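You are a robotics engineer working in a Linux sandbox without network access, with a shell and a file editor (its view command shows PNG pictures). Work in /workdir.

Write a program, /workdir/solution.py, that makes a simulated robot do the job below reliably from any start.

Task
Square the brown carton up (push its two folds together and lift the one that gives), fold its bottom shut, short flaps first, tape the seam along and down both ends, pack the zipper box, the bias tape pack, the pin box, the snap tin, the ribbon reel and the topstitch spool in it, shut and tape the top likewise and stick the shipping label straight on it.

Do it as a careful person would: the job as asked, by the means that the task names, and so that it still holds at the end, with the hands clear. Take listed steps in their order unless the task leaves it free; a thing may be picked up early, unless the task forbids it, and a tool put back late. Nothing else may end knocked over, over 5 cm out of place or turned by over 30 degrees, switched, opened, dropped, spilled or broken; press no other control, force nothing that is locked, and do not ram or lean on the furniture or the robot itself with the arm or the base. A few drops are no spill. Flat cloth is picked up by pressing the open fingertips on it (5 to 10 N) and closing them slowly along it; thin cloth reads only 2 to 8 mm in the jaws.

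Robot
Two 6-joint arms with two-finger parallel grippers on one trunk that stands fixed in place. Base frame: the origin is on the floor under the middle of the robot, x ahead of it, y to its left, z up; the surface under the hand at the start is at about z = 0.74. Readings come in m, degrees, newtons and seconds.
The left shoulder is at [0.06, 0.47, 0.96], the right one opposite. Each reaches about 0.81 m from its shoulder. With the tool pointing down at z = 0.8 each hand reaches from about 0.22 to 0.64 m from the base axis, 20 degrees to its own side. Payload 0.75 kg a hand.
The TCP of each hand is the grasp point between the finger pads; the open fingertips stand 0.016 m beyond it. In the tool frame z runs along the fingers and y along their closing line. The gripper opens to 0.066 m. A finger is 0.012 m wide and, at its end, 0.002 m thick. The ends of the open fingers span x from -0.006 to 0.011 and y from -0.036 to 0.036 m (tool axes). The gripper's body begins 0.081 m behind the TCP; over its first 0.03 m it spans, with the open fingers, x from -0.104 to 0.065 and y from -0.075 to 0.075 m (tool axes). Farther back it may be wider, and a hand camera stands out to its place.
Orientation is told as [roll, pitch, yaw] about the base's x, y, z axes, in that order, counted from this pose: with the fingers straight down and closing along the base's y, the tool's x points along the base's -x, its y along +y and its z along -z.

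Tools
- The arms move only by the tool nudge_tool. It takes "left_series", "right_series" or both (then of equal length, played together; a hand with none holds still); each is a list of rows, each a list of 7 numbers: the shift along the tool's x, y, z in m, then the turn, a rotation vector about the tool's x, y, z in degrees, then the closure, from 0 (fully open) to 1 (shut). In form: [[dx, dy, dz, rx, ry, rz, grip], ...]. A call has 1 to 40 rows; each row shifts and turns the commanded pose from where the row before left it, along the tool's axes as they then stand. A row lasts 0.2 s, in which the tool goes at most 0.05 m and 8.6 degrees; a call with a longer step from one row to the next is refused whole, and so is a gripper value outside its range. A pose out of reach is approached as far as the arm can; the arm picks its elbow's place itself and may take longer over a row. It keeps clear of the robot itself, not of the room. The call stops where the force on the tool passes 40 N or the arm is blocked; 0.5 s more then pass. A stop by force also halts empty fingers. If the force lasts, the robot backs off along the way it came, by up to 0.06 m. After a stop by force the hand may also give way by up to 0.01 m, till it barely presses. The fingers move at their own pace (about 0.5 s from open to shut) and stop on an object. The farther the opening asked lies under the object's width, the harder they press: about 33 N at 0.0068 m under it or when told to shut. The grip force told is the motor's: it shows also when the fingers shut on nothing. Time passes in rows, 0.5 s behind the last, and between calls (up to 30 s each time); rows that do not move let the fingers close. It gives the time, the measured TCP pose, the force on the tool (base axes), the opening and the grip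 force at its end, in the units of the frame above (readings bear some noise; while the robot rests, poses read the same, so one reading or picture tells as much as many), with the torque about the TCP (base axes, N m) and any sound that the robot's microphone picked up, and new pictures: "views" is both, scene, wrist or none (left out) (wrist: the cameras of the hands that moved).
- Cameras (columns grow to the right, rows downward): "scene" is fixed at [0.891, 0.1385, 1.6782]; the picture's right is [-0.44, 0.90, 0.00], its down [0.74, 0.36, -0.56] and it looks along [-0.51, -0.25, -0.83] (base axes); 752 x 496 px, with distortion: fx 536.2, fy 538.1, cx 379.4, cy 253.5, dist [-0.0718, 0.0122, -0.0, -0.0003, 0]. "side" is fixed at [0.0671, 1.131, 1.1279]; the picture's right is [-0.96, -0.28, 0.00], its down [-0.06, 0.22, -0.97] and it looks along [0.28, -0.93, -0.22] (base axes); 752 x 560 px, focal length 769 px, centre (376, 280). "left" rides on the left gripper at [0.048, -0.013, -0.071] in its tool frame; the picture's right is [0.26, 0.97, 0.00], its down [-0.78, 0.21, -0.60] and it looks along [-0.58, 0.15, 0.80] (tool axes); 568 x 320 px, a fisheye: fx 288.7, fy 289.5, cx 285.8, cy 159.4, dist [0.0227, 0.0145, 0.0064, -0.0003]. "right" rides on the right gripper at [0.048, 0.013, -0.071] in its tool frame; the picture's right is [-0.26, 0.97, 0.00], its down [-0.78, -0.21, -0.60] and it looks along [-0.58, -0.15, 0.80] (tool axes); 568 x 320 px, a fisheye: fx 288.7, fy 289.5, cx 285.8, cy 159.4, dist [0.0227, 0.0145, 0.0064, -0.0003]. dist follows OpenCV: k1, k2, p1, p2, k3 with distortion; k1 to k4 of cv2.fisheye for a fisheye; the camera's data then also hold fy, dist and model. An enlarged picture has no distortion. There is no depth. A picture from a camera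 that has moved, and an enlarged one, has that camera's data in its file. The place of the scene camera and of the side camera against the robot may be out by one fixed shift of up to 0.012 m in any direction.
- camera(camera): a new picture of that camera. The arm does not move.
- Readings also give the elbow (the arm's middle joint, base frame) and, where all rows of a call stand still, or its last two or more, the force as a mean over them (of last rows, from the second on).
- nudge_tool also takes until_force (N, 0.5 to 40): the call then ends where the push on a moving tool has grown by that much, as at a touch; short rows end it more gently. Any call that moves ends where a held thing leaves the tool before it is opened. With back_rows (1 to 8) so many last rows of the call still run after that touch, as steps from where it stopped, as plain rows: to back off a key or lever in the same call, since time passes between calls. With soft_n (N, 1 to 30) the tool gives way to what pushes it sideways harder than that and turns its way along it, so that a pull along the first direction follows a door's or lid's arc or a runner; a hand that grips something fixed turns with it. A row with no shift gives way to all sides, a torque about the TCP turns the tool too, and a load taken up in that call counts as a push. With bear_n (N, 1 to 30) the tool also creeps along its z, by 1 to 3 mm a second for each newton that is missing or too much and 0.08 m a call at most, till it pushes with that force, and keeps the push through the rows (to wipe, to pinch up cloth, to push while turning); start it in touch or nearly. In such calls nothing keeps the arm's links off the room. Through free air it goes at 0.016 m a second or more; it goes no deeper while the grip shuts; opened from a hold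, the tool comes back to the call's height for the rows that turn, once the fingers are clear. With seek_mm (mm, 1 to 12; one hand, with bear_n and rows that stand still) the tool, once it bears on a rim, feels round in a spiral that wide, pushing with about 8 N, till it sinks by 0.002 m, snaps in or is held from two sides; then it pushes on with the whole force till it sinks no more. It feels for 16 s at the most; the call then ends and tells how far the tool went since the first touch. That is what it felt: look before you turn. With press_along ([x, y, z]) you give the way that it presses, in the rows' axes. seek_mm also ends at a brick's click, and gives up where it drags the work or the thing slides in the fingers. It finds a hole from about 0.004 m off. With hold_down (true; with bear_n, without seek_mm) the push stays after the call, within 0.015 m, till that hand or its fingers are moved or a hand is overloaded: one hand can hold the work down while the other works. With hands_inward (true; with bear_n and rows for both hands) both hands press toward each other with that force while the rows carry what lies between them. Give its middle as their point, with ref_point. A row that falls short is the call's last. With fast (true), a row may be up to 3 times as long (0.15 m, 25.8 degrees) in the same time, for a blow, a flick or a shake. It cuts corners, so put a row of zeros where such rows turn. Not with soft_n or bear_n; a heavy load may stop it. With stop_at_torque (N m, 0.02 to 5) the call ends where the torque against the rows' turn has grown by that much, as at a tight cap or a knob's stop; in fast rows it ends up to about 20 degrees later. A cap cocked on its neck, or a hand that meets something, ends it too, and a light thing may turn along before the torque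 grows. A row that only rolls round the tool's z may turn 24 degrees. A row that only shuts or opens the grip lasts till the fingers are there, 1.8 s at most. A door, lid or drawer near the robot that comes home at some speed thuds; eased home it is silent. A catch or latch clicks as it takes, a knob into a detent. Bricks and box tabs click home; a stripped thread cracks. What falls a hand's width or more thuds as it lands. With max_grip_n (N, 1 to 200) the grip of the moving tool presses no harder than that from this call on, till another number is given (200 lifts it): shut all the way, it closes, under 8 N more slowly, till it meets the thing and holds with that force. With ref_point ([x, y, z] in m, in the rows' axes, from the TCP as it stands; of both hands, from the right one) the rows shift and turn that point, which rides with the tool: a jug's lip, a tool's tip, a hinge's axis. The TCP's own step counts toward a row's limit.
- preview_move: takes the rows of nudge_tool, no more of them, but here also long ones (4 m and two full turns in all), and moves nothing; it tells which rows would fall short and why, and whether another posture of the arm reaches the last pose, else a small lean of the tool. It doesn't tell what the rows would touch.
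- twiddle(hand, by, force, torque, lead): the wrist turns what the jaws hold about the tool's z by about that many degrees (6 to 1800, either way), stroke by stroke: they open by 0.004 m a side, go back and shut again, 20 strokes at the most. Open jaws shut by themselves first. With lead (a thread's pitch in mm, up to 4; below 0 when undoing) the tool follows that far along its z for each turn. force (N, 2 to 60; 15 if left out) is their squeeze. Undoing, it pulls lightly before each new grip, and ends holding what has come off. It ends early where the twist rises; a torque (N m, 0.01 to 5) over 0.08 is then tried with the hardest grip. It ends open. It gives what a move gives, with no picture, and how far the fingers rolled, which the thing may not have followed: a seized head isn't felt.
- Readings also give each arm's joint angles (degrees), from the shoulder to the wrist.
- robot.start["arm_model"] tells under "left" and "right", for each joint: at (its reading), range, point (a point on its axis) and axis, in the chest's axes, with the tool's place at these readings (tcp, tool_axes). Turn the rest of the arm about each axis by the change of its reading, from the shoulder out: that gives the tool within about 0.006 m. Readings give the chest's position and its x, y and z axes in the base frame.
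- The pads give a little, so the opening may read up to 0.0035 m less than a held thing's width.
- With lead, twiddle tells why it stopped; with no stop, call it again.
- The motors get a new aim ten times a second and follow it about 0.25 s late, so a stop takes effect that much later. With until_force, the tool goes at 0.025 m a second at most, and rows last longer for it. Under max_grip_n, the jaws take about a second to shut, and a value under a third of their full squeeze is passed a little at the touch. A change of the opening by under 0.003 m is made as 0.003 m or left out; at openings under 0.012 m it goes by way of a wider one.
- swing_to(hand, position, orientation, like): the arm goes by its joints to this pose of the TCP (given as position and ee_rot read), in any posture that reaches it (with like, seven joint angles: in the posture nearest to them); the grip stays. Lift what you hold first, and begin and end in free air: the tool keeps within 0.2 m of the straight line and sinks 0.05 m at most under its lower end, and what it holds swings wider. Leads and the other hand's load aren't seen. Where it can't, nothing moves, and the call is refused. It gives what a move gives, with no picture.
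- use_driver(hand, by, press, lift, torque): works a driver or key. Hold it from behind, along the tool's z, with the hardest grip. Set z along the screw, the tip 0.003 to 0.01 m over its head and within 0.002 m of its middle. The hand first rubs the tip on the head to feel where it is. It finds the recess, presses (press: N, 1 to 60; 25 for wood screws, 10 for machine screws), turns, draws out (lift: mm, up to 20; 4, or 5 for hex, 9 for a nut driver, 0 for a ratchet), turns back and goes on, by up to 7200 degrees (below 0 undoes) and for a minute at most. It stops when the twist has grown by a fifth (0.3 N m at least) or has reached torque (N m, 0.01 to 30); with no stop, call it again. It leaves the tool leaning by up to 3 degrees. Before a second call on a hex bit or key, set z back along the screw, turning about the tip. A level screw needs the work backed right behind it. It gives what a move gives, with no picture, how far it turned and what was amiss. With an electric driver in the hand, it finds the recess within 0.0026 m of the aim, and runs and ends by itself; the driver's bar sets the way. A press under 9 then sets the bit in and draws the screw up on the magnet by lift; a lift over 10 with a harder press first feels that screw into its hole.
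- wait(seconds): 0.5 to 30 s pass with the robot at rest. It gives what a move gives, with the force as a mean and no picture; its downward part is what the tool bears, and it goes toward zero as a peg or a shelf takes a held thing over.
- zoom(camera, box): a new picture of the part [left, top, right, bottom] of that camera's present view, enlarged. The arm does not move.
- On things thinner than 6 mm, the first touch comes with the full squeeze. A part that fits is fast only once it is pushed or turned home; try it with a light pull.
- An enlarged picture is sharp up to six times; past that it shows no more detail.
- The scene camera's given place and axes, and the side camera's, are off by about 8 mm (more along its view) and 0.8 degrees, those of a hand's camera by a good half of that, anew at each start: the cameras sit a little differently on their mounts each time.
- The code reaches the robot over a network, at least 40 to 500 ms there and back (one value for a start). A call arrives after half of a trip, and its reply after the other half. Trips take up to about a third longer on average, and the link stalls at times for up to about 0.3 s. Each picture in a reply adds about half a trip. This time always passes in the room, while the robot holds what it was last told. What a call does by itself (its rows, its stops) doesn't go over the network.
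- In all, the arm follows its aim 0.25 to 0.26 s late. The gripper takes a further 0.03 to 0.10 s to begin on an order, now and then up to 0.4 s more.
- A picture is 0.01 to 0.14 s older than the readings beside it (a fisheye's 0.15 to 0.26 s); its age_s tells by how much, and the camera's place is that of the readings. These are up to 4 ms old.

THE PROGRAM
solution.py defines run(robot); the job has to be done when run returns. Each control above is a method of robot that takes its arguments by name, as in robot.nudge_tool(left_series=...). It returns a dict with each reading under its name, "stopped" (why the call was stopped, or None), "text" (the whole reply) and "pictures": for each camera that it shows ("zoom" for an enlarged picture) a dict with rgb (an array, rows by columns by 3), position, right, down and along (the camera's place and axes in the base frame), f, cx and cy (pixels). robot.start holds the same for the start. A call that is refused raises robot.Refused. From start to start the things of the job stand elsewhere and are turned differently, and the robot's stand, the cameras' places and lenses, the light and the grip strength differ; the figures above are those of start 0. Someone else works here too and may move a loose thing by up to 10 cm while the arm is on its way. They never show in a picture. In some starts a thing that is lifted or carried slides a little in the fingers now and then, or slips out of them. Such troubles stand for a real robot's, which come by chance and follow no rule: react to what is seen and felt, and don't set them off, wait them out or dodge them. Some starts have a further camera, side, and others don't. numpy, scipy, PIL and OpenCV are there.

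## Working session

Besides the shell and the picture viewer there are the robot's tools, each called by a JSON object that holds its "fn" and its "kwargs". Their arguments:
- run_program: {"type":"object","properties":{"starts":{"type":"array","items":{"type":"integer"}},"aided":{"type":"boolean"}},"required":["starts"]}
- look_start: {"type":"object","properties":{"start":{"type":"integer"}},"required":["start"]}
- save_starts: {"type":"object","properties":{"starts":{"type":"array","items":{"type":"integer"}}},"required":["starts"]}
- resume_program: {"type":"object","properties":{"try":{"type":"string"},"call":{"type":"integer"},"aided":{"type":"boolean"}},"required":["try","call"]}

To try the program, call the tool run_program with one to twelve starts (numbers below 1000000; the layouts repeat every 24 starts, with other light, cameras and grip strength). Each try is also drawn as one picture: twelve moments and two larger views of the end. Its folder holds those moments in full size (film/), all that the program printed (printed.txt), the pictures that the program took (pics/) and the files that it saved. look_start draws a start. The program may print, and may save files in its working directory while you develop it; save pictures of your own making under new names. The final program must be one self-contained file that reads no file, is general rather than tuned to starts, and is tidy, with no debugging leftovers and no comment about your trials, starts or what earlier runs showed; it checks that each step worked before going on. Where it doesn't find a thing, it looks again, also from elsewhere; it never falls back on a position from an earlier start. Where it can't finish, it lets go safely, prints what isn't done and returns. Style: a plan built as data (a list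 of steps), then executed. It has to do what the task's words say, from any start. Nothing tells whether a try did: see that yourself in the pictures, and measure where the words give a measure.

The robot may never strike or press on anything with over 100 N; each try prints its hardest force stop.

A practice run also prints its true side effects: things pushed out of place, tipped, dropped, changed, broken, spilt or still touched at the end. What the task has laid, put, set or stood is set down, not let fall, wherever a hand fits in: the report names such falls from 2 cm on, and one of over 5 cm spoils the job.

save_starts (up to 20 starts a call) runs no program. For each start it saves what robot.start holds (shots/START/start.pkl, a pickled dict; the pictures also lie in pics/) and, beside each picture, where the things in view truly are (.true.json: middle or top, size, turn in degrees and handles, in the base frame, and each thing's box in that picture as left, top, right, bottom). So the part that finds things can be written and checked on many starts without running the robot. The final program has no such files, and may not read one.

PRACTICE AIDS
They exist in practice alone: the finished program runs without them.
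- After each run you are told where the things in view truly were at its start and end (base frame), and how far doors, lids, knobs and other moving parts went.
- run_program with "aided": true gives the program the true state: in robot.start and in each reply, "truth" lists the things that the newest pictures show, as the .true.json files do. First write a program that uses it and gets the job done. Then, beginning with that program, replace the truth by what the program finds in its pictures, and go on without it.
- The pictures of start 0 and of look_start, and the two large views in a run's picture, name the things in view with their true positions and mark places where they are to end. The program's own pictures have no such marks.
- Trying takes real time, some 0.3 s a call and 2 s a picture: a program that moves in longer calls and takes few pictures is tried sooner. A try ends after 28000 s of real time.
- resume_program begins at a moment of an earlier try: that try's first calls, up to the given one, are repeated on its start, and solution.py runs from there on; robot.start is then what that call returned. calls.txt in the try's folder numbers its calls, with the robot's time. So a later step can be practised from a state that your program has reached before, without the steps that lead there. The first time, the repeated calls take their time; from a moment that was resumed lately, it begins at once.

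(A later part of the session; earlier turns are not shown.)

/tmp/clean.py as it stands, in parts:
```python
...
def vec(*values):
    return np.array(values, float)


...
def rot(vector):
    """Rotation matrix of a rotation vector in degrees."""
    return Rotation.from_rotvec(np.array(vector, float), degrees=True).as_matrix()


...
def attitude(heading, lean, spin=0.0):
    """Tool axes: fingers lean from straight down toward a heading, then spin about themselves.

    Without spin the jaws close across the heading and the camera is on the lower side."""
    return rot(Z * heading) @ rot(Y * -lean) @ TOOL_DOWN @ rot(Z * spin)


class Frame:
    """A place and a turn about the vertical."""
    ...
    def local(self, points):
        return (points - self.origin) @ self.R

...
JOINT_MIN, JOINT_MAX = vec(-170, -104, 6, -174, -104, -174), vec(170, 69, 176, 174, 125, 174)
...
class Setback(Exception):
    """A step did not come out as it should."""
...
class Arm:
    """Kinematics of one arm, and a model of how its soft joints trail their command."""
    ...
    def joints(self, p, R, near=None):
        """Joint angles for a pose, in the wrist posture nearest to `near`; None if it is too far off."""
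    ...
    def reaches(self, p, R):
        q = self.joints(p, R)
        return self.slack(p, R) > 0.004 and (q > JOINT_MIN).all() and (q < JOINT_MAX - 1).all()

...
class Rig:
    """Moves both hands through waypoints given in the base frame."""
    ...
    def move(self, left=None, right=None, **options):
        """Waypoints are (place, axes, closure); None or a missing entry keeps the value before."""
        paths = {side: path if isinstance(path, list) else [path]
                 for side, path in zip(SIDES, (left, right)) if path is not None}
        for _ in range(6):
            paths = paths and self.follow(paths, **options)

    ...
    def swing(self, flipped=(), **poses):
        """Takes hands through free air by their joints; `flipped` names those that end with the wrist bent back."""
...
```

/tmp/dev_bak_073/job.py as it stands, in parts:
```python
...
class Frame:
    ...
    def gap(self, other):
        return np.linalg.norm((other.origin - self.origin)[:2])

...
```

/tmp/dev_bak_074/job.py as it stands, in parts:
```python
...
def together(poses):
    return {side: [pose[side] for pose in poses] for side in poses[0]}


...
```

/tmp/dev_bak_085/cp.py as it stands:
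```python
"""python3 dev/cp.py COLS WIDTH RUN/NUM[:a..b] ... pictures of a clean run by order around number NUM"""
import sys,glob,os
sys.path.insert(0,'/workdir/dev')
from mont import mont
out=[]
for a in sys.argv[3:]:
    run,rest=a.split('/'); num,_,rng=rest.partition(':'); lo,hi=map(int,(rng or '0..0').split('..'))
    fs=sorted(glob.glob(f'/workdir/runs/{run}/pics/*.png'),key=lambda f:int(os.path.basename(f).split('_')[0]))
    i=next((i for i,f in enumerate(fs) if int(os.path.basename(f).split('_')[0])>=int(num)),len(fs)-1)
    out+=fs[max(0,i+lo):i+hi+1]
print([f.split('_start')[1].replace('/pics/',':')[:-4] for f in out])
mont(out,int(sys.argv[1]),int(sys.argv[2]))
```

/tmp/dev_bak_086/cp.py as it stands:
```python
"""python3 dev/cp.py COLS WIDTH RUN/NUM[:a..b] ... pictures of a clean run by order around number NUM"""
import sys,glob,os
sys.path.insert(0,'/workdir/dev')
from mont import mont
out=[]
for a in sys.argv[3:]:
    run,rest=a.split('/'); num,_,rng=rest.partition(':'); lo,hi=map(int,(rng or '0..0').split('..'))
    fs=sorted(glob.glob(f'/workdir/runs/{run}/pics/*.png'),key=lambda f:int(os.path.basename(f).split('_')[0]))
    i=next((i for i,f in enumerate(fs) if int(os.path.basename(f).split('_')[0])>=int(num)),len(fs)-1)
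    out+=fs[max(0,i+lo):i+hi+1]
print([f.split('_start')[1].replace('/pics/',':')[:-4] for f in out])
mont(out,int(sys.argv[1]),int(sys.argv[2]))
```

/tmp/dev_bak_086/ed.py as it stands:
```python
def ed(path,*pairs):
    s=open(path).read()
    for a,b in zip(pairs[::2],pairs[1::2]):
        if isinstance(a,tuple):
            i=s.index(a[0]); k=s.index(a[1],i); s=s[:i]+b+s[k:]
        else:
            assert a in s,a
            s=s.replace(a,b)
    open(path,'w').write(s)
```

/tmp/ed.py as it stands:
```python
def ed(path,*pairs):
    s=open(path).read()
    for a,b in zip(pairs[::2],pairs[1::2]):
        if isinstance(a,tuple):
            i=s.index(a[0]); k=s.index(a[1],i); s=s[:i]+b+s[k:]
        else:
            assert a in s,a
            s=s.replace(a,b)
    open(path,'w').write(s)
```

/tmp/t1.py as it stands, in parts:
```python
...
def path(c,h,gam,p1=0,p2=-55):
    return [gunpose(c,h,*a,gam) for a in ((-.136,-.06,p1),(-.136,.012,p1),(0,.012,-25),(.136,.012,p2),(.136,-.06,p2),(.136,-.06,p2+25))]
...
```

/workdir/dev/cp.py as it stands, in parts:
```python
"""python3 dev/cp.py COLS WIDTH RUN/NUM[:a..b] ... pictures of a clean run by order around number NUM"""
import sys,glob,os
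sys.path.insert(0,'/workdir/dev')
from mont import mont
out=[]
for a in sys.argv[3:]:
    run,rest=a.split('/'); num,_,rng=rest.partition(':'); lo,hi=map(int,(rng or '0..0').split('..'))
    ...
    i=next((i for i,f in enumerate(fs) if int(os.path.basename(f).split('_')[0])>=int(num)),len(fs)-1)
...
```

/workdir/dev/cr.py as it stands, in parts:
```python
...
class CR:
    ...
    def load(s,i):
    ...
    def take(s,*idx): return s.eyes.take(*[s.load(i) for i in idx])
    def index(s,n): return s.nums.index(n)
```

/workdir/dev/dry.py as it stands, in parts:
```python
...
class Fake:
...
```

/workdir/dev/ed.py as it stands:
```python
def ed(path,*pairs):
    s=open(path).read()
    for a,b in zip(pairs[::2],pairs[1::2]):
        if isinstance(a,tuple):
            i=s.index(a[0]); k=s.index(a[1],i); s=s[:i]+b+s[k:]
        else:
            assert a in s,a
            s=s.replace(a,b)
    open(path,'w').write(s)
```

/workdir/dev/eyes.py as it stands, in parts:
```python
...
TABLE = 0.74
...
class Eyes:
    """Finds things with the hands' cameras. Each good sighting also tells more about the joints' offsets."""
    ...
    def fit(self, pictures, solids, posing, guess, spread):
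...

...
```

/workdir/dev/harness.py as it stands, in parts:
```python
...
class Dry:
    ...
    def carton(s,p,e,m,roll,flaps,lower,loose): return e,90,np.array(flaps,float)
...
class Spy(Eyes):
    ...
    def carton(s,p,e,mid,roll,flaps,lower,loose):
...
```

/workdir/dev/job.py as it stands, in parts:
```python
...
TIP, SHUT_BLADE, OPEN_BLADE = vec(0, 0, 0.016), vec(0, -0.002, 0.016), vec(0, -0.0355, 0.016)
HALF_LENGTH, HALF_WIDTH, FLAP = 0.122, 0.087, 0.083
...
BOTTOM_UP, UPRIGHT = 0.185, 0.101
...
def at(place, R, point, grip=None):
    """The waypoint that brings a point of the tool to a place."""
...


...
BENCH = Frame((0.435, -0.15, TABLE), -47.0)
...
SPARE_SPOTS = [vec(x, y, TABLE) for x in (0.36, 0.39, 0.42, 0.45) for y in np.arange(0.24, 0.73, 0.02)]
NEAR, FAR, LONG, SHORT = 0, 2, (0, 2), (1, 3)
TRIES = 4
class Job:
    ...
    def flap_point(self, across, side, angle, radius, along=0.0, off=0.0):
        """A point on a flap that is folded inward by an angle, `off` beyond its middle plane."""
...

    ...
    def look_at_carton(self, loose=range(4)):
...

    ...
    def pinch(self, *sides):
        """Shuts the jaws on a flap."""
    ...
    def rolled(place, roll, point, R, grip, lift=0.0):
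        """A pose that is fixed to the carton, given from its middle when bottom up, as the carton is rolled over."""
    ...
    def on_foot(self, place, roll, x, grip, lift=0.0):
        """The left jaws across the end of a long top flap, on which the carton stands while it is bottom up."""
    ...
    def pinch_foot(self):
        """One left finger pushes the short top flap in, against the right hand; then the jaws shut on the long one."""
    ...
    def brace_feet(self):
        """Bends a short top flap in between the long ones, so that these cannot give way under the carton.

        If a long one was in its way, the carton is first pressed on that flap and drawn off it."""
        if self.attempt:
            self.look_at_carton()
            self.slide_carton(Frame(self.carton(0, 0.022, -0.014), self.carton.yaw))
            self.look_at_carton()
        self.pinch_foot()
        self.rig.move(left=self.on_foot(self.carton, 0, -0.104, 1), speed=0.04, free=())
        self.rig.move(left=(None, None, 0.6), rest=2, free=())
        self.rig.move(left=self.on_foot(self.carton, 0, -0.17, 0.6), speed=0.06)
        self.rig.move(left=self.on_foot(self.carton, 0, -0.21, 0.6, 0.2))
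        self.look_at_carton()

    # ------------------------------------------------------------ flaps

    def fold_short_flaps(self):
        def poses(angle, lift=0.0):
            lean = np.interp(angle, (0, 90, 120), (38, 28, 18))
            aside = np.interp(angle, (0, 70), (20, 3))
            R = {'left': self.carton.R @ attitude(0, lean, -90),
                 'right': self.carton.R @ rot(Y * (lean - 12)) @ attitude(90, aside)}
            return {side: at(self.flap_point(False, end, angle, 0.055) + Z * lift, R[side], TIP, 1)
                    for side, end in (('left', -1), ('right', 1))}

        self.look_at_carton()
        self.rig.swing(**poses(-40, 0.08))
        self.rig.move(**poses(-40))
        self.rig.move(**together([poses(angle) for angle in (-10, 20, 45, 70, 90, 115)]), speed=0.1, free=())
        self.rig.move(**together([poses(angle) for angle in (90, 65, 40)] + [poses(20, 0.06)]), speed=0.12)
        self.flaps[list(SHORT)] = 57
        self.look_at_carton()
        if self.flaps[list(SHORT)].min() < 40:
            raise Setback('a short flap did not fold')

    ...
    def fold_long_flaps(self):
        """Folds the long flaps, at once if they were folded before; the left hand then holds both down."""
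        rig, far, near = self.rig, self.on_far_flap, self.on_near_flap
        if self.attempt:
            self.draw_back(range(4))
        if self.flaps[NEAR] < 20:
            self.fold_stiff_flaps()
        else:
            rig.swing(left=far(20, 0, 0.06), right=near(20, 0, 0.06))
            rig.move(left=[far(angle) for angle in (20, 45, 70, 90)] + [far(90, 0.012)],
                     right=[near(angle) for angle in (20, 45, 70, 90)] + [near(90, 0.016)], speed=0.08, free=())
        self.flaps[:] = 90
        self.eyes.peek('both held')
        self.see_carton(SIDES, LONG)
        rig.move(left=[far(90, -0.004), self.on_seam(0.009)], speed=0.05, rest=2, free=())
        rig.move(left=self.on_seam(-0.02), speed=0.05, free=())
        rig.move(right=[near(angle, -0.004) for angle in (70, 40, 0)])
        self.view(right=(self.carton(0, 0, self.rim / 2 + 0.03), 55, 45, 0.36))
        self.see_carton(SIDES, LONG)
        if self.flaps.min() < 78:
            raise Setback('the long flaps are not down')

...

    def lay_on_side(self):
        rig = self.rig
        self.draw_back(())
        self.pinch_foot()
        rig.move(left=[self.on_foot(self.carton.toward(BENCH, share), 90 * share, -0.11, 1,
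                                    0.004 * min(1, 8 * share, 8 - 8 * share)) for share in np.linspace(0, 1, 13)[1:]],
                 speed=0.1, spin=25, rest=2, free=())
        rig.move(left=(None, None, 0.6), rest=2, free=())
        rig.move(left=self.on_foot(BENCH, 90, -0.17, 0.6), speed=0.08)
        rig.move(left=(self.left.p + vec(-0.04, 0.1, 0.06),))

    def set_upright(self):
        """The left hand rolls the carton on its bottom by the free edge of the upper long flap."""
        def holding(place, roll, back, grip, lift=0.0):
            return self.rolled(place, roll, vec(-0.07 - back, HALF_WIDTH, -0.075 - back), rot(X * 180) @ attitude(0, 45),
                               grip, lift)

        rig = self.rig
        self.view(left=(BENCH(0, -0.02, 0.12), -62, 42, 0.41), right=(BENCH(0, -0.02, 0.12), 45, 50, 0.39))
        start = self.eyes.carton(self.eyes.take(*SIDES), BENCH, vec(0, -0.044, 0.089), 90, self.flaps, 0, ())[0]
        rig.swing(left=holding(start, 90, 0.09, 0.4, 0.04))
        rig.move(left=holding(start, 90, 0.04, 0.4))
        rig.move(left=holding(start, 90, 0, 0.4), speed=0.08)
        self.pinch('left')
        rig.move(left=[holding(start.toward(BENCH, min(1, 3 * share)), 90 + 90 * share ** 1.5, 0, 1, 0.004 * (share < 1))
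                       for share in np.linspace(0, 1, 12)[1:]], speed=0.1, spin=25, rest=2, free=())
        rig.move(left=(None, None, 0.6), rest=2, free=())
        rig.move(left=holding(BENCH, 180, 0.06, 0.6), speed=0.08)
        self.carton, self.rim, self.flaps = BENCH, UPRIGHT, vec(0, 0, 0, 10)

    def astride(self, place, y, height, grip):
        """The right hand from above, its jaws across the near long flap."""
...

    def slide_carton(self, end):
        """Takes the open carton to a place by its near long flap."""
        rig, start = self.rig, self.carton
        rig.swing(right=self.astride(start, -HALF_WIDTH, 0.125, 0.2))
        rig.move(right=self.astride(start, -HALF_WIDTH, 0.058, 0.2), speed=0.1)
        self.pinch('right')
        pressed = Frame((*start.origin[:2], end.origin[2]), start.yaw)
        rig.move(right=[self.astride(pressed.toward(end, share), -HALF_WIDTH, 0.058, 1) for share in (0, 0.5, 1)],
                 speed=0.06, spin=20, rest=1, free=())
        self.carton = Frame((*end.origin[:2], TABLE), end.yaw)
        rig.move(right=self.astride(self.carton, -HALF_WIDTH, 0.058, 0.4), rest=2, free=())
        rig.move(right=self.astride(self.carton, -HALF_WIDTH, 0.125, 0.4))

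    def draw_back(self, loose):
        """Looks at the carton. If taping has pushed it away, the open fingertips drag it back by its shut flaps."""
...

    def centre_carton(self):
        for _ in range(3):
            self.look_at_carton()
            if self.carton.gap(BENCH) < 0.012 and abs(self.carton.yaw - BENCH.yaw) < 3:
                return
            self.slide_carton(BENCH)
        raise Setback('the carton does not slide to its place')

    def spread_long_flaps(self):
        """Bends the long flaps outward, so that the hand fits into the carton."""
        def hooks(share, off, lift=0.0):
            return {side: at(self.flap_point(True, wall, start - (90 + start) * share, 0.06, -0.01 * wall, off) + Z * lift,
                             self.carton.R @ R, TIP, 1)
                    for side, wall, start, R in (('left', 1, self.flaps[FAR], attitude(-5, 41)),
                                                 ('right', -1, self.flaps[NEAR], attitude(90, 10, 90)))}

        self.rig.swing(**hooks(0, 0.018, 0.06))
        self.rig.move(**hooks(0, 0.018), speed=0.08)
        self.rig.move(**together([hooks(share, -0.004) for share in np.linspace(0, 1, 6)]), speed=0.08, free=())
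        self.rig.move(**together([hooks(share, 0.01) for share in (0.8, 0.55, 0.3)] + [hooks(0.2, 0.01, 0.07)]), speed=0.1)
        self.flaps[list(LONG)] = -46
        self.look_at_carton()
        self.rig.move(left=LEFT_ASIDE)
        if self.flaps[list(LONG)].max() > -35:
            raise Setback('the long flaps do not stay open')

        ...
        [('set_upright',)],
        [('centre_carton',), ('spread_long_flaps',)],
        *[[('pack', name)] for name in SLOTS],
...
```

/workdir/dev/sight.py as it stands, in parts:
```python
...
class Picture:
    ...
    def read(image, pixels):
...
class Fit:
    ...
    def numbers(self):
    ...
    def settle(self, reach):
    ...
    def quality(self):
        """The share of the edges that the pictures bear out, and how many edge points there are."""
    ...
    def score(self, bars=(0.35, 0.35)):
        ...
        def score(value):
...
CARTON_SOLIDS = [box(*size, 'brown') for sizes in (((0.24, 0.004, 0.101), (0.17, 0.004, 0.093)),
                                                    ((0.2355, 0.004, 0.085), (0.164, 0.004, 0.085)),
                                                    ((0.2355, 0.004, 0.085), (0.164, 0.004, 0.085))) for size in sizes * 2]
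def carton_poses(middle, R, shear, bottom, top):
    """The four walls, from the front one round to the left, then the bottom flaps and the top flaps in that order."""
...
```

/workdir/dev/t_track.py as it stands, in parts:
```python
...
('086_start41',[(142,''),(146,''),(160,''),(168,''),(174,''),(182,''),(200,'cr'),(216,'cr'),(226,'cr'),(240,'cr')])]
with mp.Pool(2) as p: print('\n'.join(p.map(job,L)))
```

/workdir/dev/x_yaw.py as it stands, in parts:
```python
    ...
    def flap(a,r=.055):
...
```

View /tmp/m.png

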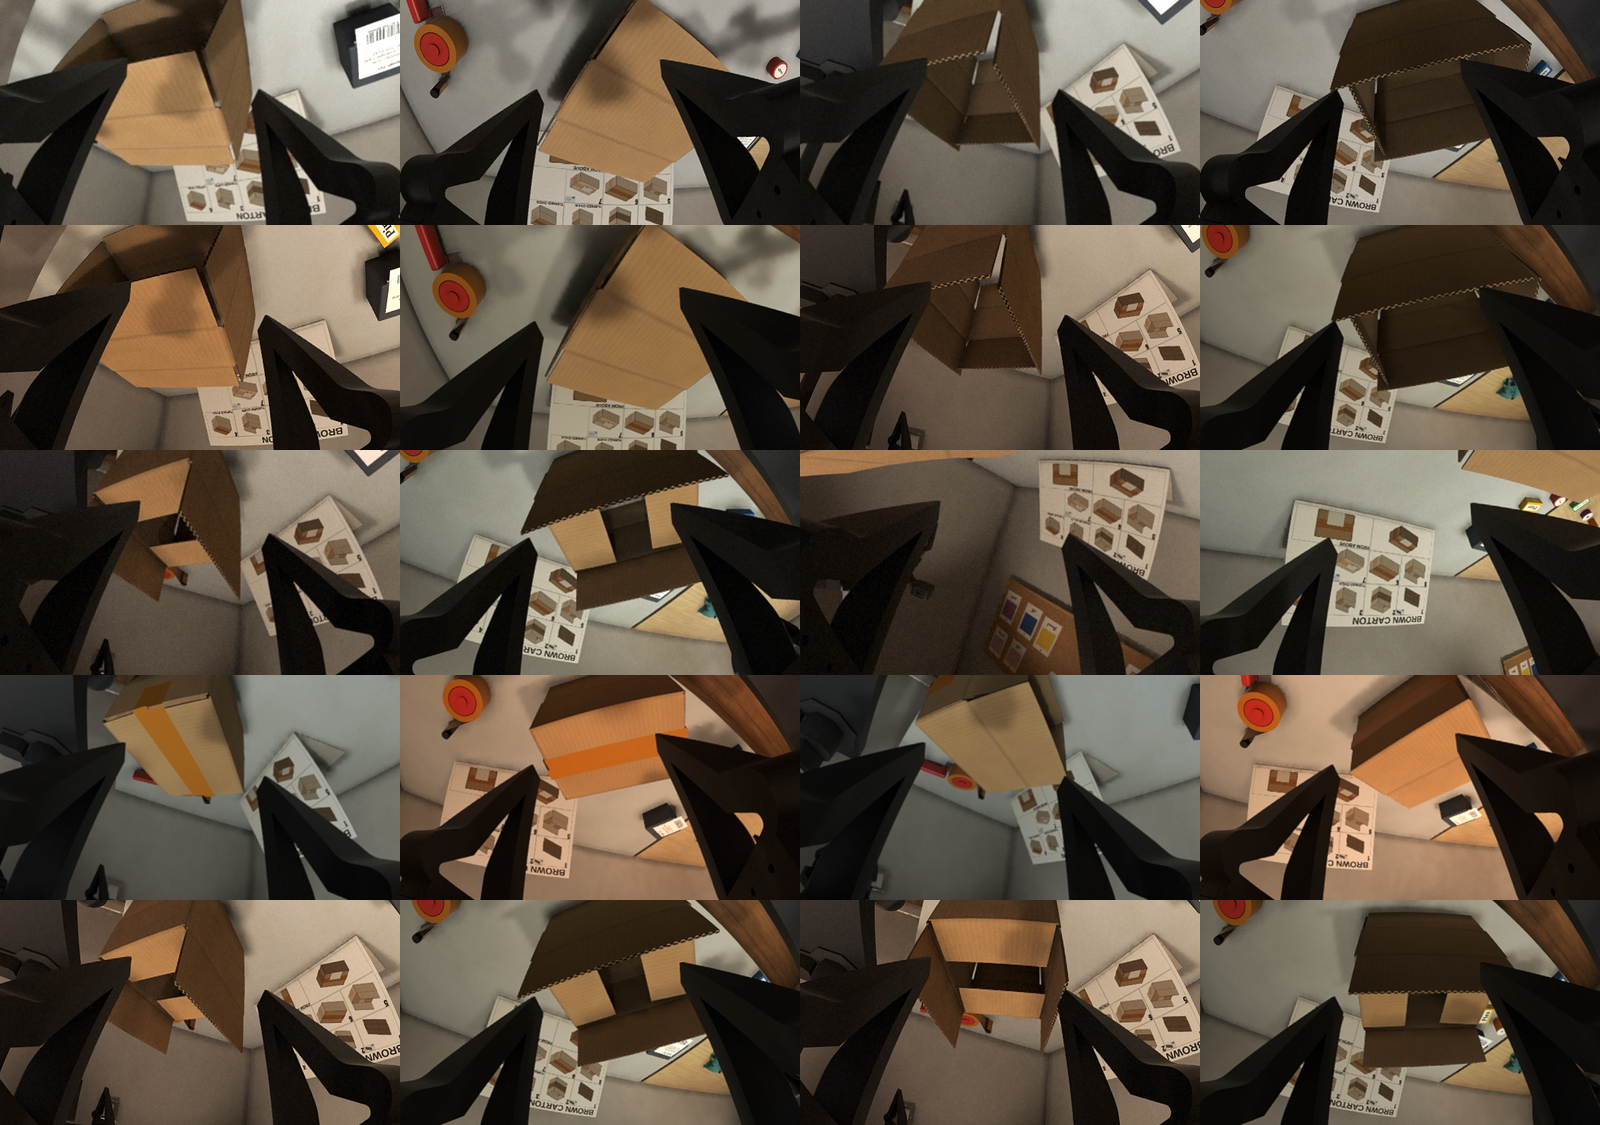

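```bash
cd /workdir/dev; export OMP_NUM_THREADS=1 OPENBLAS_NUM_THREADS=1; ls -ld --time-style=full-iso ../runs/086_* | awk '{print $7,$9}' | cut -c1-8,19- | tr '\n' ' '; echo
python3 - <<'E'
from ed import ed
ed('t_track.py',("L=[(","with mp"),"""L=[('086_start37',[(n,'') for n in (177,185,191,199)]),
('086_start38',[(189,''),(197,''),(215,'cr'),(230,'cr'),(333,'shut'),(339,'shut'),(347,'shut')]),
('086_start40',[(200,''),(208,''),(224,'cr')]),
('086_start41',[(160,''),(168,''),(174,''),(182,''),(200,'cr'),(216,'cr'),(226,'cr'),(240,'cr')])]
""","with mp.Pool(2) as p: print('\\n'.join(p.map(job,L)))","with mp.Pool(2) as p:\n    for o in p.imap_unordered(job,L): print(o,flush=True)")
E
timeout 40 python3 t_track.py; python3 cp.py 4 400 086_start37/185:0..3 086_start41/168:0..3 086_start41/226:0..3 086_start38/339:0..1  086_start38/361:0..1; sed -n '150,160p' ../runs/086_start40/calls.txt | cut -c1-200
```

```text
21:01:54 ../runs/086_start36 20:27:58 ../runs/086_start37 20:39:06 ../runs/086_start38 21:06:24 ../runs/086_start39 20:33:58 ../runs/086_start40 20:30:39 ../runs/086_start41 
086_start37
  177 at -14,0,2 sh 87 fl [ 0. 17. -2. -7.] q 0.85
  185 at 45,-3,4 sh 84 fl [ 0. 31. -3.  6.] q 0.81
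  191 at 46,-2,4 sh 84 fl [ 0. 31. -3.  7.] q 0.83
  199 at 88,0,6 sh 87 fl [ 0. 52. -3.  4.] q 0.82
086_start38
  189 at -14,0,2 sh 87 fl [ 0. 17. -0. -6.] q 0.81
  197 at 2,1,3 sh 88 fl [-0. 55. -2. 59.] q 0.83
  215 at -7,-0,3 sh 88 fl [-1. 93. -0. 94.] q 0.82
  230 at 13,-7,-0 sh 88 fl [-1. 93. -0. 91.] q 0.83
  333 at 31,-7,3 sh 88 fl [89. 90. 90. 90.] q 0.78
  339 at 31,-8,4 sh 87 fl [89. 90. 90. 90.] q 0.77
  347 at 10,-3,2 sh 87 fl [88. 90. 89. 90.] q 0.81
['37:185_left', '37:186_right', '37:191_left', '37:192_right', '41:168_left', '41:169_right', '41:174_left', '41:175_right', '41:226_left', '41:227_right', '41:240_left', '41:241_right', '38:339_left', '38:340_right', '38:361_left', '38:362_right']
150 311.7 s nudge_tool
151 311.9 s camera
152 312.2 s camera
153 315.5 s nudge_tool
154 315.7 s camera
155 316.0 s camera
156 324.5 s nudge_tool
157 326.3 s nudge_tool
158 327.9 s nudge_tool
159 330.1 s nudge_tool
160 336.5 s nudge_tool
```

View /tmp/m.png

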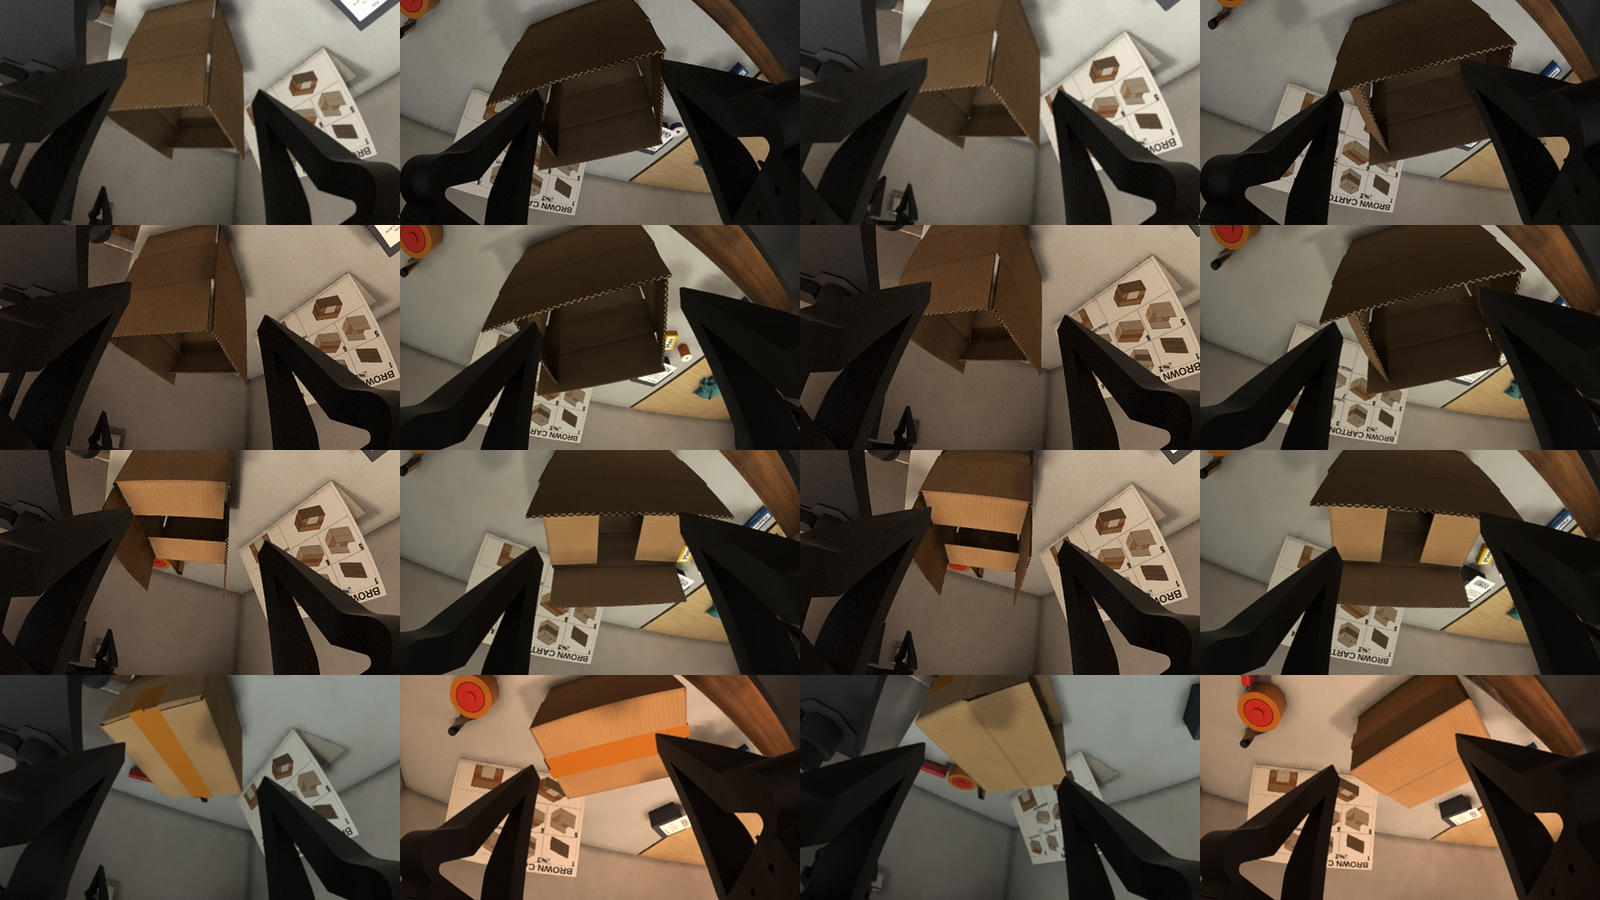

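```bash
cd /workdir/runs; ls 086_start40/film; awk 'NR>=180 && NR<=205' 086_start40/calls.txt | cut -c1-150
```

```text
00_0s.png
01_27s.png
02_53s.png
03_74s.png
04_104s.png
05_147s.png
06_185s.png
07_232s.png
08_288s.png
09_342s.png
10_429s.png
11_544s.png
180 397.5 s nudge_tool
181 399.8 s nudge_tool
182 401.9 s nudge_tool
183 405.4 s nudge_tool
184 406.7 s nudge_tool
185 408.9 s nudge_tool
186 413.0 s nudge_tool
187 413.2 s camera
188 413.6 s camera
189 423.1 s nudge_tool
190 425.1 s nudge_tool
191 426.4 s nudge_tool
192 428.5 s nudge_tool
193 430.6 s nudge_tool
194 434.5 s nudge_tool
195 435.5 s nudge_tool
196 437.0 s nudge_tool
197 438.9 s nudge_tool
198 440.8 s nudge_tool
199 442.6 s nudge_tool
200 442.8 s camera
201 443.1 s camera
202 461.4 s nudge_tool
203 463.1 s nudge_tool
204 469.3 s nudge_tool
205 469.5 s camera
```

```bash
cd /workdir/dev; export OMP_NUM_THREADS=1 OPENBLAS_NUM_THREADS=1; cat > t_aim.py <<'E'
from cr import *
import re
for k,ns in (('086_start40',(201,209,225,239,245)),('086_start41',(161,169,175,183,201,217,227,241)),('086_start38',(190,198,216,231,245,334,340,348,362)),('085_start28',None)):
    fs=sorted(glob.glob(f'/workdir/runs/{k}/pics/*right.json'))
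    if ns is None: ns=[int(os.path.basename(f)[:3]) for f in fs[-7:]]
    for n in ns:
        d=json.load(open(f'/workdir/runs/{k}/pics/{n:03d}_right.json')); p=np.array(d['position'])
        print(k,n,(BENCH.local(p)*1000).round(),np.round(d['along'],2))
E
python3 t_aim.py
cat > t_40.py <<'E'
from cr import *
import multiprocessing as mp
def job(a):
    k,n,fl=a; r=CR(k); e=r.eyes; i=r.index(n); P=r.take(i,i+1)
    def posing(numbers):
        place = Frame((*numbers[:2], TABLE), numbers[2])
        return carton_poses(place(0,0,BOTTOM_UP-.0495), place.R, numbers[3], numbers[4:], [0] * 4)
    out=[]
    for dx,dy,dw in ((0,0,0),(.02,0,0),(0,0,-15)):
        c=Frame(BENCH(dx,dy,0),-47+dw); f=e.fit(P,CARTON_SOLIDS,posing,(*c.origin[:2],c.yaw,90,*fl),(0.015,0.015,5,3,7,7,7,7)).settle(30)
        l=BENCH.local(vec(*f.numbers[:2],TABLE))*1000
        out.append(f'{k}:{n} {l[0]:.0f},{l[1]:.0f},{f.numbers[2]+47:.0f} {f.numbers[3:].round()} q {f.quality()[0]:.2f} s {f.score():.0f}')
    return '\n'.join(out)
C=[0,90,0,90]
with mp.Pool(2) as p:
    for o in p.imap(job,[('086_start40',208,[0,57,0,57]),('086_start40',224,C),('086_start41',182,[0,57,0,57]),('086_start41',200,C),('086_start41',216,C),('086_start41',226,C),('086_start41',240,C)]): print(o,flush=True)
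E
timeout 25 python3 t_40.py
```

```text
086_start40 201 [  -7. -209.  457.] [ 0.59  0.35 -0.72]
086_start40 209 [ -12. -210.  454.] [ 0.59  0.35 -0.72]
086_start40 225 [  -3. -210.  457.] [ 0.6   0.35 -0.72]
086_start40 239 [ 146. -232.  371.] [ 0.73  0.48 -0.48]
086_start40 245 [ -17. -218.  456.] [ 0.59  0.36 -0.73]
086_start41 161 [  -7. -214.  453.] [ 0.61  0.36 -0.71]
086_start41 169 [ -21. -206.  454.] [ 0.61  0.36 -0.71]
086_start41 175 [  39. -204.  451.] [ 0.6   0.37 -0.71]
086_start41 183 [  36. -208.  450.] [ 0.61  0.37 -0.7 ]
086_start41 201 [  38. -205.  455.] [ 0.6   0.37 -0.71]
086_start41 217 [  34. -209.  457.] [ 0.61  0.36 -0.71]
086_start41 227 [  31. -145.  455.] [ 0.6   0.36 -0.71]
086_start41 241 [  28. -147.  451.] [ 0.6   0.35 -0.71]
086_start38 190 [  -4. -214.  455.] [ 0.58  0.39 -0.71]
086_start38 198 [ -20. -208.  456.] [ 0.58  0.38 -0.72]
086_start38 216 [  -7. -208.  458.] [ 0.58  0.39 -0.72]
086_start38 231 [ -15. -207.  455.] [ 0.58  0.38 -0.72]
086_start38 245 [  6. -86. 264.] [ 0.72  0.12 -0.68]
086_start38 334 [  -5. -220.  456.] [ 0.57  0.39 -0.72]
086_start38 340 [  22. -216.  456.] [ 0.58  0.4  -0.71]
086_start38 348 [   1. -213.  459.] [ 0.57  0.39 -0.72]
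086_start38 362 [  -6. -277.  419.] [ 0.64  0.45 -0.62]
085_start28 194 [  -5. -212.  455.] [ 0.58  0.45 -0.68]
085_start28 202 [ -13. -212.  454.] [ 0.57  0.45 -0.69]
085_start28 220 [  -5. -209.  456.] [ 0.56  0.45 -0.69]
085_start28 235 [ -11. -193.  454.] [ 0.57  0.45 -0.69]
085_start28 240 [  -9. -193.  455.] [ 0.57  0.45 -0.69]
085_start28 246 [ -11. -194.  455.] [ 0.56  0.45 -0.69]
085_start28 251 [ -10. -194.  455.] [ 0.56  0.45 -0.69]
086_start40:208 8,-1,1 [88. -1. 56. -2. 58.] q 0.85 s 226
086_start40:208 9,-1,1 [88. -1. 56. -2. 58.] q 0.85 s 226
086_start40:208 8,-1,0 [88. -2. 56. -2. 58.] q 0.85 s 231
086_start40:224 -9,-11,4 [88. -2. 88. -1. 91.] q 0.87 s 232
086_start40:224 -9,-11,4 [88. -2. 88. -1. 91.] q 0.87 s 233
086_start40:224 12,-5,-5 [88. -2. 88. -1. 92.] q 0.68 s 158
086_start41:182 47,4,6 [88. -1. 60. -1. 70.] q 0.86 s 222
086_start41:182 48,4,7 [88. -1. 60. -1. 70.] q 0.87 s 222
086_start41:182 21,-5,1 [89.  0. 60. -0. 67.] q 0.61 s 108
086_start41:200 39,-2,8 [88. -1. 93. -1. 94.] q 0.89 s 228
086_start41:200 40,-2,8 [88. -1. 93. -1. 94.] q 0.89 s 228
086_start41:200 43,3,3 [88. -1. 92. -2. 93.] q 0.72 s 165
086_start41:216 10,2,-1 [ 87.   1.  89. -11.  87.] q 0.42 s 36
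086_start41:216 26,14,-6 [82.  4. 92. -9. 95.] q 0.53 s 100
086_start41:216 33,36,-14 [88. -1. 92. -2. 94.] q 0.91 s 267
086_start41:226 7,17,2 [85.  2. 90. -5. 90.] q 0.34 s -5
086_start41:226 42,26,-9 [ 86. -13.  95.  -0.  87.] q 0.47 s 64
086_start41:226 12,15,-20 [89.  1. 92. 18. 93.] q 0.56 s 87
086_start41:240 9,8,4 [92. -2. 91.  9. 90.] q 0.29 s -25
086_start41:240 24,21,-1 [93. -3. 92.  9. 88.] q 0.29 s -28
086_start41:240 17,10,-18 [91. -3. 89. -4. 87.] q 0.41 s 29
```

```bash
cd /workdir/runs; python3 - <<'E'
import re
for k in ('086_start40','086_start38','085_start28','086_start41','086_start36'):
    L=[l.split() for l in open(k+'/calls.txt') if l[0].isdigit()]
    t=[float(l[1]) for l in L]; s=''
    for i in range(1,min(len(L),225)):
        if i>150: s+=('c ' if L[i][3]=='camera' else f'{t[i]-t[i-1]:.1f} ')
    print(k,s)
E
head -3 086_start40/calls.txt; cd ../dev; sed -n 206,228p core.py; python3 cp.py 4 400 086_start40/238:0..3 085_start28/219:0..3
```

```text
086_start40 c 3.3 c c 8.5 1.8 1.6 2.2 6.4 1.7 3.5 1.5 1.4 7.9 c c 12.1 1.5 2.9 2.3 8.3 c c 5.1 2.4 2.1 3.6 1.3 2.2 2.3 2.1 3.5 1.3 2.2 4.1 c c 9.5 2.0 1.3 2.1 2.1 3.9 1.0 1.5 1.9 1.9 1.8 c c 18.3 1.7 6.2 c c 21.5 1.5 1.8 c c 21.4 1.6 1.7 c c 21.5 1.5 
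086_start38 6.0 1.6 3.3 1.4 1.2 7.8 c c 12.3 1.2 2.8 2.0 8.3 c c 5.0 2.2 2.1 3.1 1.6 1.2 2.0 2.1 2.1 2.8 1.6 1.2 2.0 3.7 c c 9.1 1.6 1.2 2.0 1.8 3.8 0.7 1.4 1.8 2.1 5.6 c c 8.7 1.4 1.9 1.8 1.4 2.6 1.4 0.9 2.8 1.1 3.4 c c 4.7 1.1 1.7 4.6 c c 5.3 c 8.7 1.8 0.9 1.5 1.9 5.4 5.0 1.4 3.6 
085_start28 2.7 6.6 1.9 3.7 1.7 1.8 8.1 c c 12.7 1.7 3.1 2.3 8.5 c c 5.6 2.5 2.3 3.9 1.9 1.5 2.3 2.5 2.3 3.7 1.7 1.5 2.3 4.1 c c 10.2 2.2 1.6 2.4 2.1 4.2 1.1 1.7 2.1 2.3 6.0 c c 8.1 1.7 1.9 c c 8.4 1.9 1.9 c c 8.9 1.7 1.9 c c 8.5 1.7 
086_start41 c 5.2 2.3 2.1 3.2 1.7 1.3 2.0 2.3 2.1 2.9 1.6 1.3 2.0 4.2 c c 9.6 1.7 1.2 2.1 2.2 1.4 1.5 1.4 1.5 2.1 1.2 6.5 c c 12.5 1.5 2.0 1.7 1.3 1.0 6.3 c c 10.3 1.9 1.2 2.1 2.1 4.1 0.8 1.5 2.0 1.9 7.3 c c 4.9 1.4 1.9 c c 5.1 1.5 1.6 c c 5.1 1.5 1.8 c c 5.1 1.5 
086_start36 4.0 0.9 1.4 0.8 0.7 0.8 0.7 0.7 0.8 2.6 1.4 1.3 3.2 2.5 4.2 2.1 2.0 1.3 3.5 c c 2.6 c c 8.2 1.6 1.4 1.9 6.0 1.5 3.4 1.8 1.1 7.8 c c 12.2 1.3 2.8 1.9 8.4 c c 4.9 2.1 2.0 3.2 1.5 1.2 1.9 2.2 1.9 3.4 1.3 1.2 1.9 3.6 c c 9.4 1.8 1.1 2.2 1.9 3.8 0.7 1.4 1.7 1.7 5.9 c c 8.4 1.3 
1 2.0 s nudge_tool
2 2.2 s camera
3 2.5 s camera
class Rig:
    """Moves both hands through waypoints given in the base frame."""

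    def __init__(self, robot):
        self.robot = robot
        self.arms = {side: Arm(side) for side in SIDES}
        self.left, self.right = self.arms['left'], self.arms['right']
        self.note(robot.start)
        for arm in self.arms.values():
            arm.rebase()
            arm.sent = arm.aim

    def note(self, reply):
        self.reply = reply
        for arm in self.arms.values():
            arm.read(reply)

    def heard(self, sound):
        return bool(re.search(rf'heard:.*\b{sound}', self.reply['text']))

    def call(self, name, **arguments):
        return getattr(self.robot, name)(**arguments)

['40:238_left', '40:239_right', '40:244_left', '40:245_right', '28:219_left', '28:220_right', '28:234_left', '28:235_right']
```

View /workdir/runs/086_start40/film/10_429s.png

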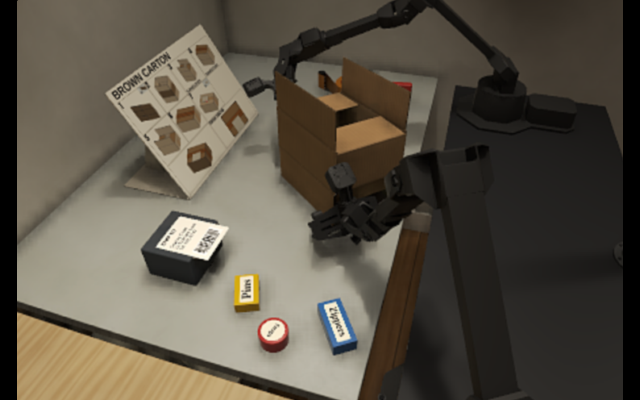

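View /tmp/m.png

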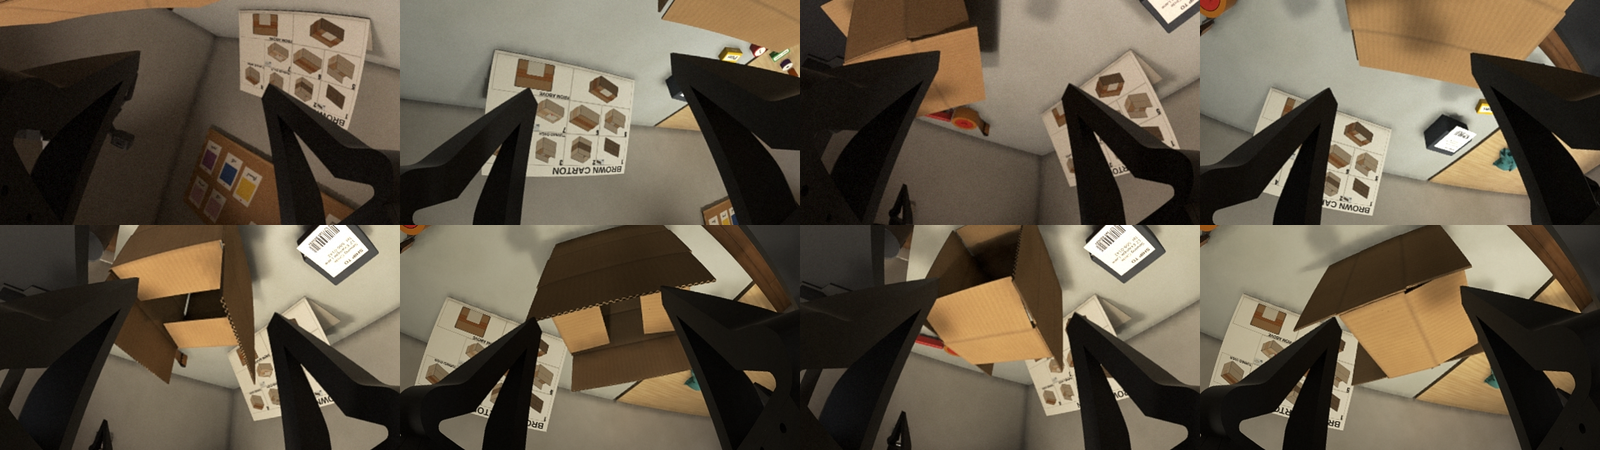

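```bash
cd /workdir/dev; export OMP_NUM_THREADS=1 OPENBLAS_NUM_THREADS=1; python3 - <<'E'
from ed import ed
ed('job.py',
("        If a long one was in its way, the carton","    # ------------------------------------------------------------ flaps"),
'''        If a long one was in its way, the carton is first pressed on that flap and drawn off it. The right hand holds
        the carton while the left one withdraws, whose finger may be caught between the flaps."""
        rig = self.rig
        if self.attempt:
            self.centre_carton(0.03, 8)
            self.take_carton()
            self.slide_carton(Frame(self.carton(0, 0.022, -0.014), self.carton.yaw))
            self.look_at_carton()
        self.pinch_foot()
        rig.move(left=self.on_foot(self.carton, 0, -0.104, 1), speed=0.04, free=())
        self.take_carton()
        rig.move(left=(None, None, 0.6), rest=2, free=())
        rig.move(left=self.on_foot(self.carton, 0, -0.185, 0.6), speed=0.06)
        rig.move(left=self.on_foot(self.carton, 0, -0.21, 0.6, 0.2))
        self.slide_carton(self.carton)
        self.look_at_carton()

''',
"""    def fold_short_flaps(self):
""",'''    def fold_short_flaps(self):
        """On a second try the carton is squeezed square across its sharp corners, as a skewed flap butts on a long one."""
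''',
"""        self.look_at_carton()
        self.rig.swing(**poses(-40, 0.08))
        self.rig.move(**poses(-40))
""","""        def squeezing(angle, gap):
            return {'left': at(self.flap_point(False, -1, angle, 0.048, -0.035), poses(angle)['left'][1], TIP, 1),
                    'right': at(self.carton(HALF_LENGTH + gap, 0.045, self.rim - 0.012), poses(-40)['right'][1], TIP, 1)}

        self.look_at_carton()
        jammed = self.attempt and self.flaps[LEFT] < 25
        if self.attempt:
            self.centre_carton(0.02, 6)
        self.rig.swing(**poses(-40, 0.08))
        self.rig.move(**poses(-40))
        if jammed:
            self.rig.move(**squeezing(-40, 0.03))
            self.rig.move(**together([squeezing(angle, gap) for angle, gap in ((-15, 0.002), (20, -0.008), (60, -0.01))]),
                          speed=0.04, rest=1, free=())
            self.rig.move(**together([squeezing(-10, 0.03), poses(-40)]), speed=0.1)
""",
"NEAR, FAR, LONG, SHORT = 0, 2, (0, 2), (1, 3)","NEAR, FAR, LEFT, LONG, SHORT = 0, 2, 3, (0, 2), (1, 3)",
"""            self.draw_back(range(4))
        if self.flaps[NEAR] < 20:""","""            self.draw_back(range(4))
            self.centre_carton(0.03, 8)
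        if self.flaps[NEAR] < 20:""",
"""    def lay_on_side(self):
        rig = self.rig
""",'''    def lay_on_side(self):
        """The left hand rolls the carton over by a foot; the right one holds it down while the left withdraws."""
        rig = self.rig
''',
("""        rig.move(left=(None, None, 0.6), rest=2, free=())
        rig.move(left=self.on_foot(BENCH, 90, -0.17, 0.6)""","    def set_upright"),
"""        rig.swing(right=self.astride(BENCH, -0.05, 0.1, 0))
        rig.move(right=self.astride(BENCH, -0.05, 0.035, 0))
        rig.move(right=self.astride(BENCH, -0.05, -0.011, 0), speed=0.05, free=())
        rig.move(left=(None, None, 0.6), rest=2, free=())
        rig.move(left=self.on_foot(BENCH, 90, -0.185, 0.6), speed=0.08)
        rig.move(left=(self.left.p + vec(-0.03, 0.09, 0.06),))
        rig.move(right=self.astride(BENCH, -0.05, 0.1, 0), speed=0.1)

""",
("    def slide_carton(self, end):","        pressed = Frame("),
'''    def take_carton(self):
        """The right hand pinches the open carton's near long flap."""
        self.rig.swing(right=self.astride(self.carton, -HALF_WIDTH, 0.125, 0.1))
        self.rig.move(right=self.astride(self.carton, -HALF_WIDTH, 0.058, 0.1), speed=0.1)
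        self.pinch('right')

    def slide_carton(self, end):
        """Slides the carton that the right hand holds to a place, and lets go."""
        rig, start = self.rig, self.carton
''',
("    def centre_carton(self):","    def spread_long_flaps"),
'''    def centre_carton(self, gap, turn):
        """Slides the carton to the bench if it was last seen farther off than this, and its near flap stands up."""
        for _ in range(3):
            if abs(self.flaps[NEAR]) > 20 or (self.carton.gap(BENCH) < gap and abs(self.carton.yaw - BENCH.yaw) < turn):
                return
            self.take_carton()
            self.slide_carton(BENCH)
            self.look_at_carton()
        raise Setback('the carton does not slide to its place')

    def place_for_packing(self):
        self.look_at_carton()
        self.centre_carton(0.012, 3)

''',
"""            self.centre_carton(0.03, 8)
            self.take_carton()""","""            self.look_at_carton()
            self.centre_carton(0.03, 8)
            self.take_carton()""",
"[('centre_carton',), ('spread_long_flaps',)]","[('place_for_packing',), ('spread_long_flaps',)]")
E
grep -n "slide_carton\|centre_carton" job.py dbg.py harness.py dry.py; cat > t_db.py <<'E'
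from dry import *
from job import *
oc=Arm.solve
def solve(a,*x):
    r=oc(a,*x)
    if a.short>.001: print('   short',a.side,round(a.short*1000),end=';')
    return r
Arm.solve=solve
f=Fake(13); rig=Rig(f); e=Eyes(rig); e.note=lambda s:None; e.peek=lambda *a:None; j=Job(rig,e); j.pinch=lambda *a:None; j.see_carton=lambda *a:[]
for rim in (BOTTOM_UP,UPRIGHT):
    j.rim=rim; j.attempt=1; j.flaps=vec(0,31,0,5); j.carton=Frame(BENCH(.06,0,0),-43); j.fold_short_flaps(); print('short flaps ok',f.t)
j.rim=BOTTOM_UP
for a in (0,1):
    j.attempt=a; j.carton=Frame(BENCH(.03*a,.03*a,0),-47-20*a); j.flaps=vec(0,90,0,90); j.brace_feet(); print('brace ok',f.t)
j.carton=BENCH; j.flaps[:]=90; j.lay_on_side(); print('side ok',f.t)
E
timeout 60 python3 t_db.py 2>&1 | cut -c1-600 | tail -30; cd ..; python3 dev/build.py; python3 dev/lint.py | grep -v " top$"
```

```text
job.py:598:            self.centre_carton(0.03, 8)
job.py:600:            self.slide_carton(Frame(self.carton(0, 0.022, -0.014), self.carton.yaw))
job.py:608:        self.slide_carton(self.carton)
job.py:630:            self.centre_carton(0.02, 6)
job.py:723:            self.centre_carton(0.03, 8)
job.py:788:    def slide_carton(self, end):
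job.py:811:    def centre_carton(self, gap, turn):
job.py:817:            self.slide_carton(BENCH)
job.py:823:        self.centre_carton(0.012, 3)
short flaps ok 51.300000000000004
short flaps ok 100.19999999999999
   short right 12;   short right 4;   short right 16;brace ok 139.9
   short right 20;   short right 4;   short right 14;   short right 26;brace ok 216.90000000000003
   short right 12;   short right 4;   short right 16;side ok 255.90000000000003
2049 lines; longest 132
unused globals ['run']
self attrs never set set()
never loaded {'run', '__init__', '__call__'}
[]
long [(588, 132), (1269, 131)]
```

```bash
cd /workdir/dev; export OMP_NUM_THREADS=1 OPENBLAS_NUM_THREADS=1; python3 - <<'E'
from job import *
import pickle
S=pickle.load(open('/workdir/shots/0/start.pkl','rb'))
a=Arm('left'); a.read(S)
def holding(place,back,L,lift=0): return Job.rolled(place,90,vec(-.07-back,HALF_WIDTH,-.075-back),rot(X*180)@attitude(0,L),0,lift)[:2]
for name,pl in (('bench',BENCH),('38',Frame((.415,-.125,TABLE),-18)),('+15',Frame((.425,-.14,TABLE),-32)),('-20',Frame((.435,-.15,TABLE),-67))):
    print(name,{L:''.join('ny'[int(a.reaches(*holding(pl,b,L,l)))] for b,l in ((.09,.04),(.04,0),(0,0))) for L in range(5,90,10)})
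    print('   q',[None if (q:=a.joints(*holding(pl,.09,L,.04))) is None else q.round() for L in (25,45)])
print(JOINT_MIN,JOINT_MAX)
E
```

```text
bench {5: 'ynn', 15: 'yyn', 25: 'yyy', 35: 'yyy', 45: 'yyy', 55: 'yyy', 65: 'yyy', 75: 'yyy', 85: 'ynn'}
   q [array([ 24.,  46.,  78.,  91.,  88., -34.]), array([ 26.,  36.,  99., 107.,  73., -47.])]
38 {5: 'yyy', 15: 'yyy', 25: 'yyy', 35: 'yyy', 45: 'yyy', 55: 'yyy', 65: 'yyy', 75: 'yyy', 85: 'yyy'}
   q [array([ 40.,  20., 132., 133.,  70., -70.]), array([ 52.,  17., 139., 168.,  66., -85.])]
+15 {5: 'yyy', 15: 'yyy', 25: 'yyy', 35: 'yyy', 45: 'yyy', 55: 'yyy', 65: 'ynn', 75: 'yyy', 85: 'yyy'}
   q [array([ 29.,  30., 111., 107.,  77., -53.]), array([ 35.,  24., 125., 133.,  67., -68.])]
-20 {5: 'nnn', 15: 'nnn', 25: 'nnn', 35: 'nnn', 45: 'ynn', 55: 'yyy', 65: 'yyy', 75: 'yyy', 85: 'yyy'}
   q [None, array([ 22.,  64.,  42.,  90.,  90., -16.])]
[-170. -104.    6. -174. -104. -174.] [170.  69. 176. 174. 125. 174.]
```

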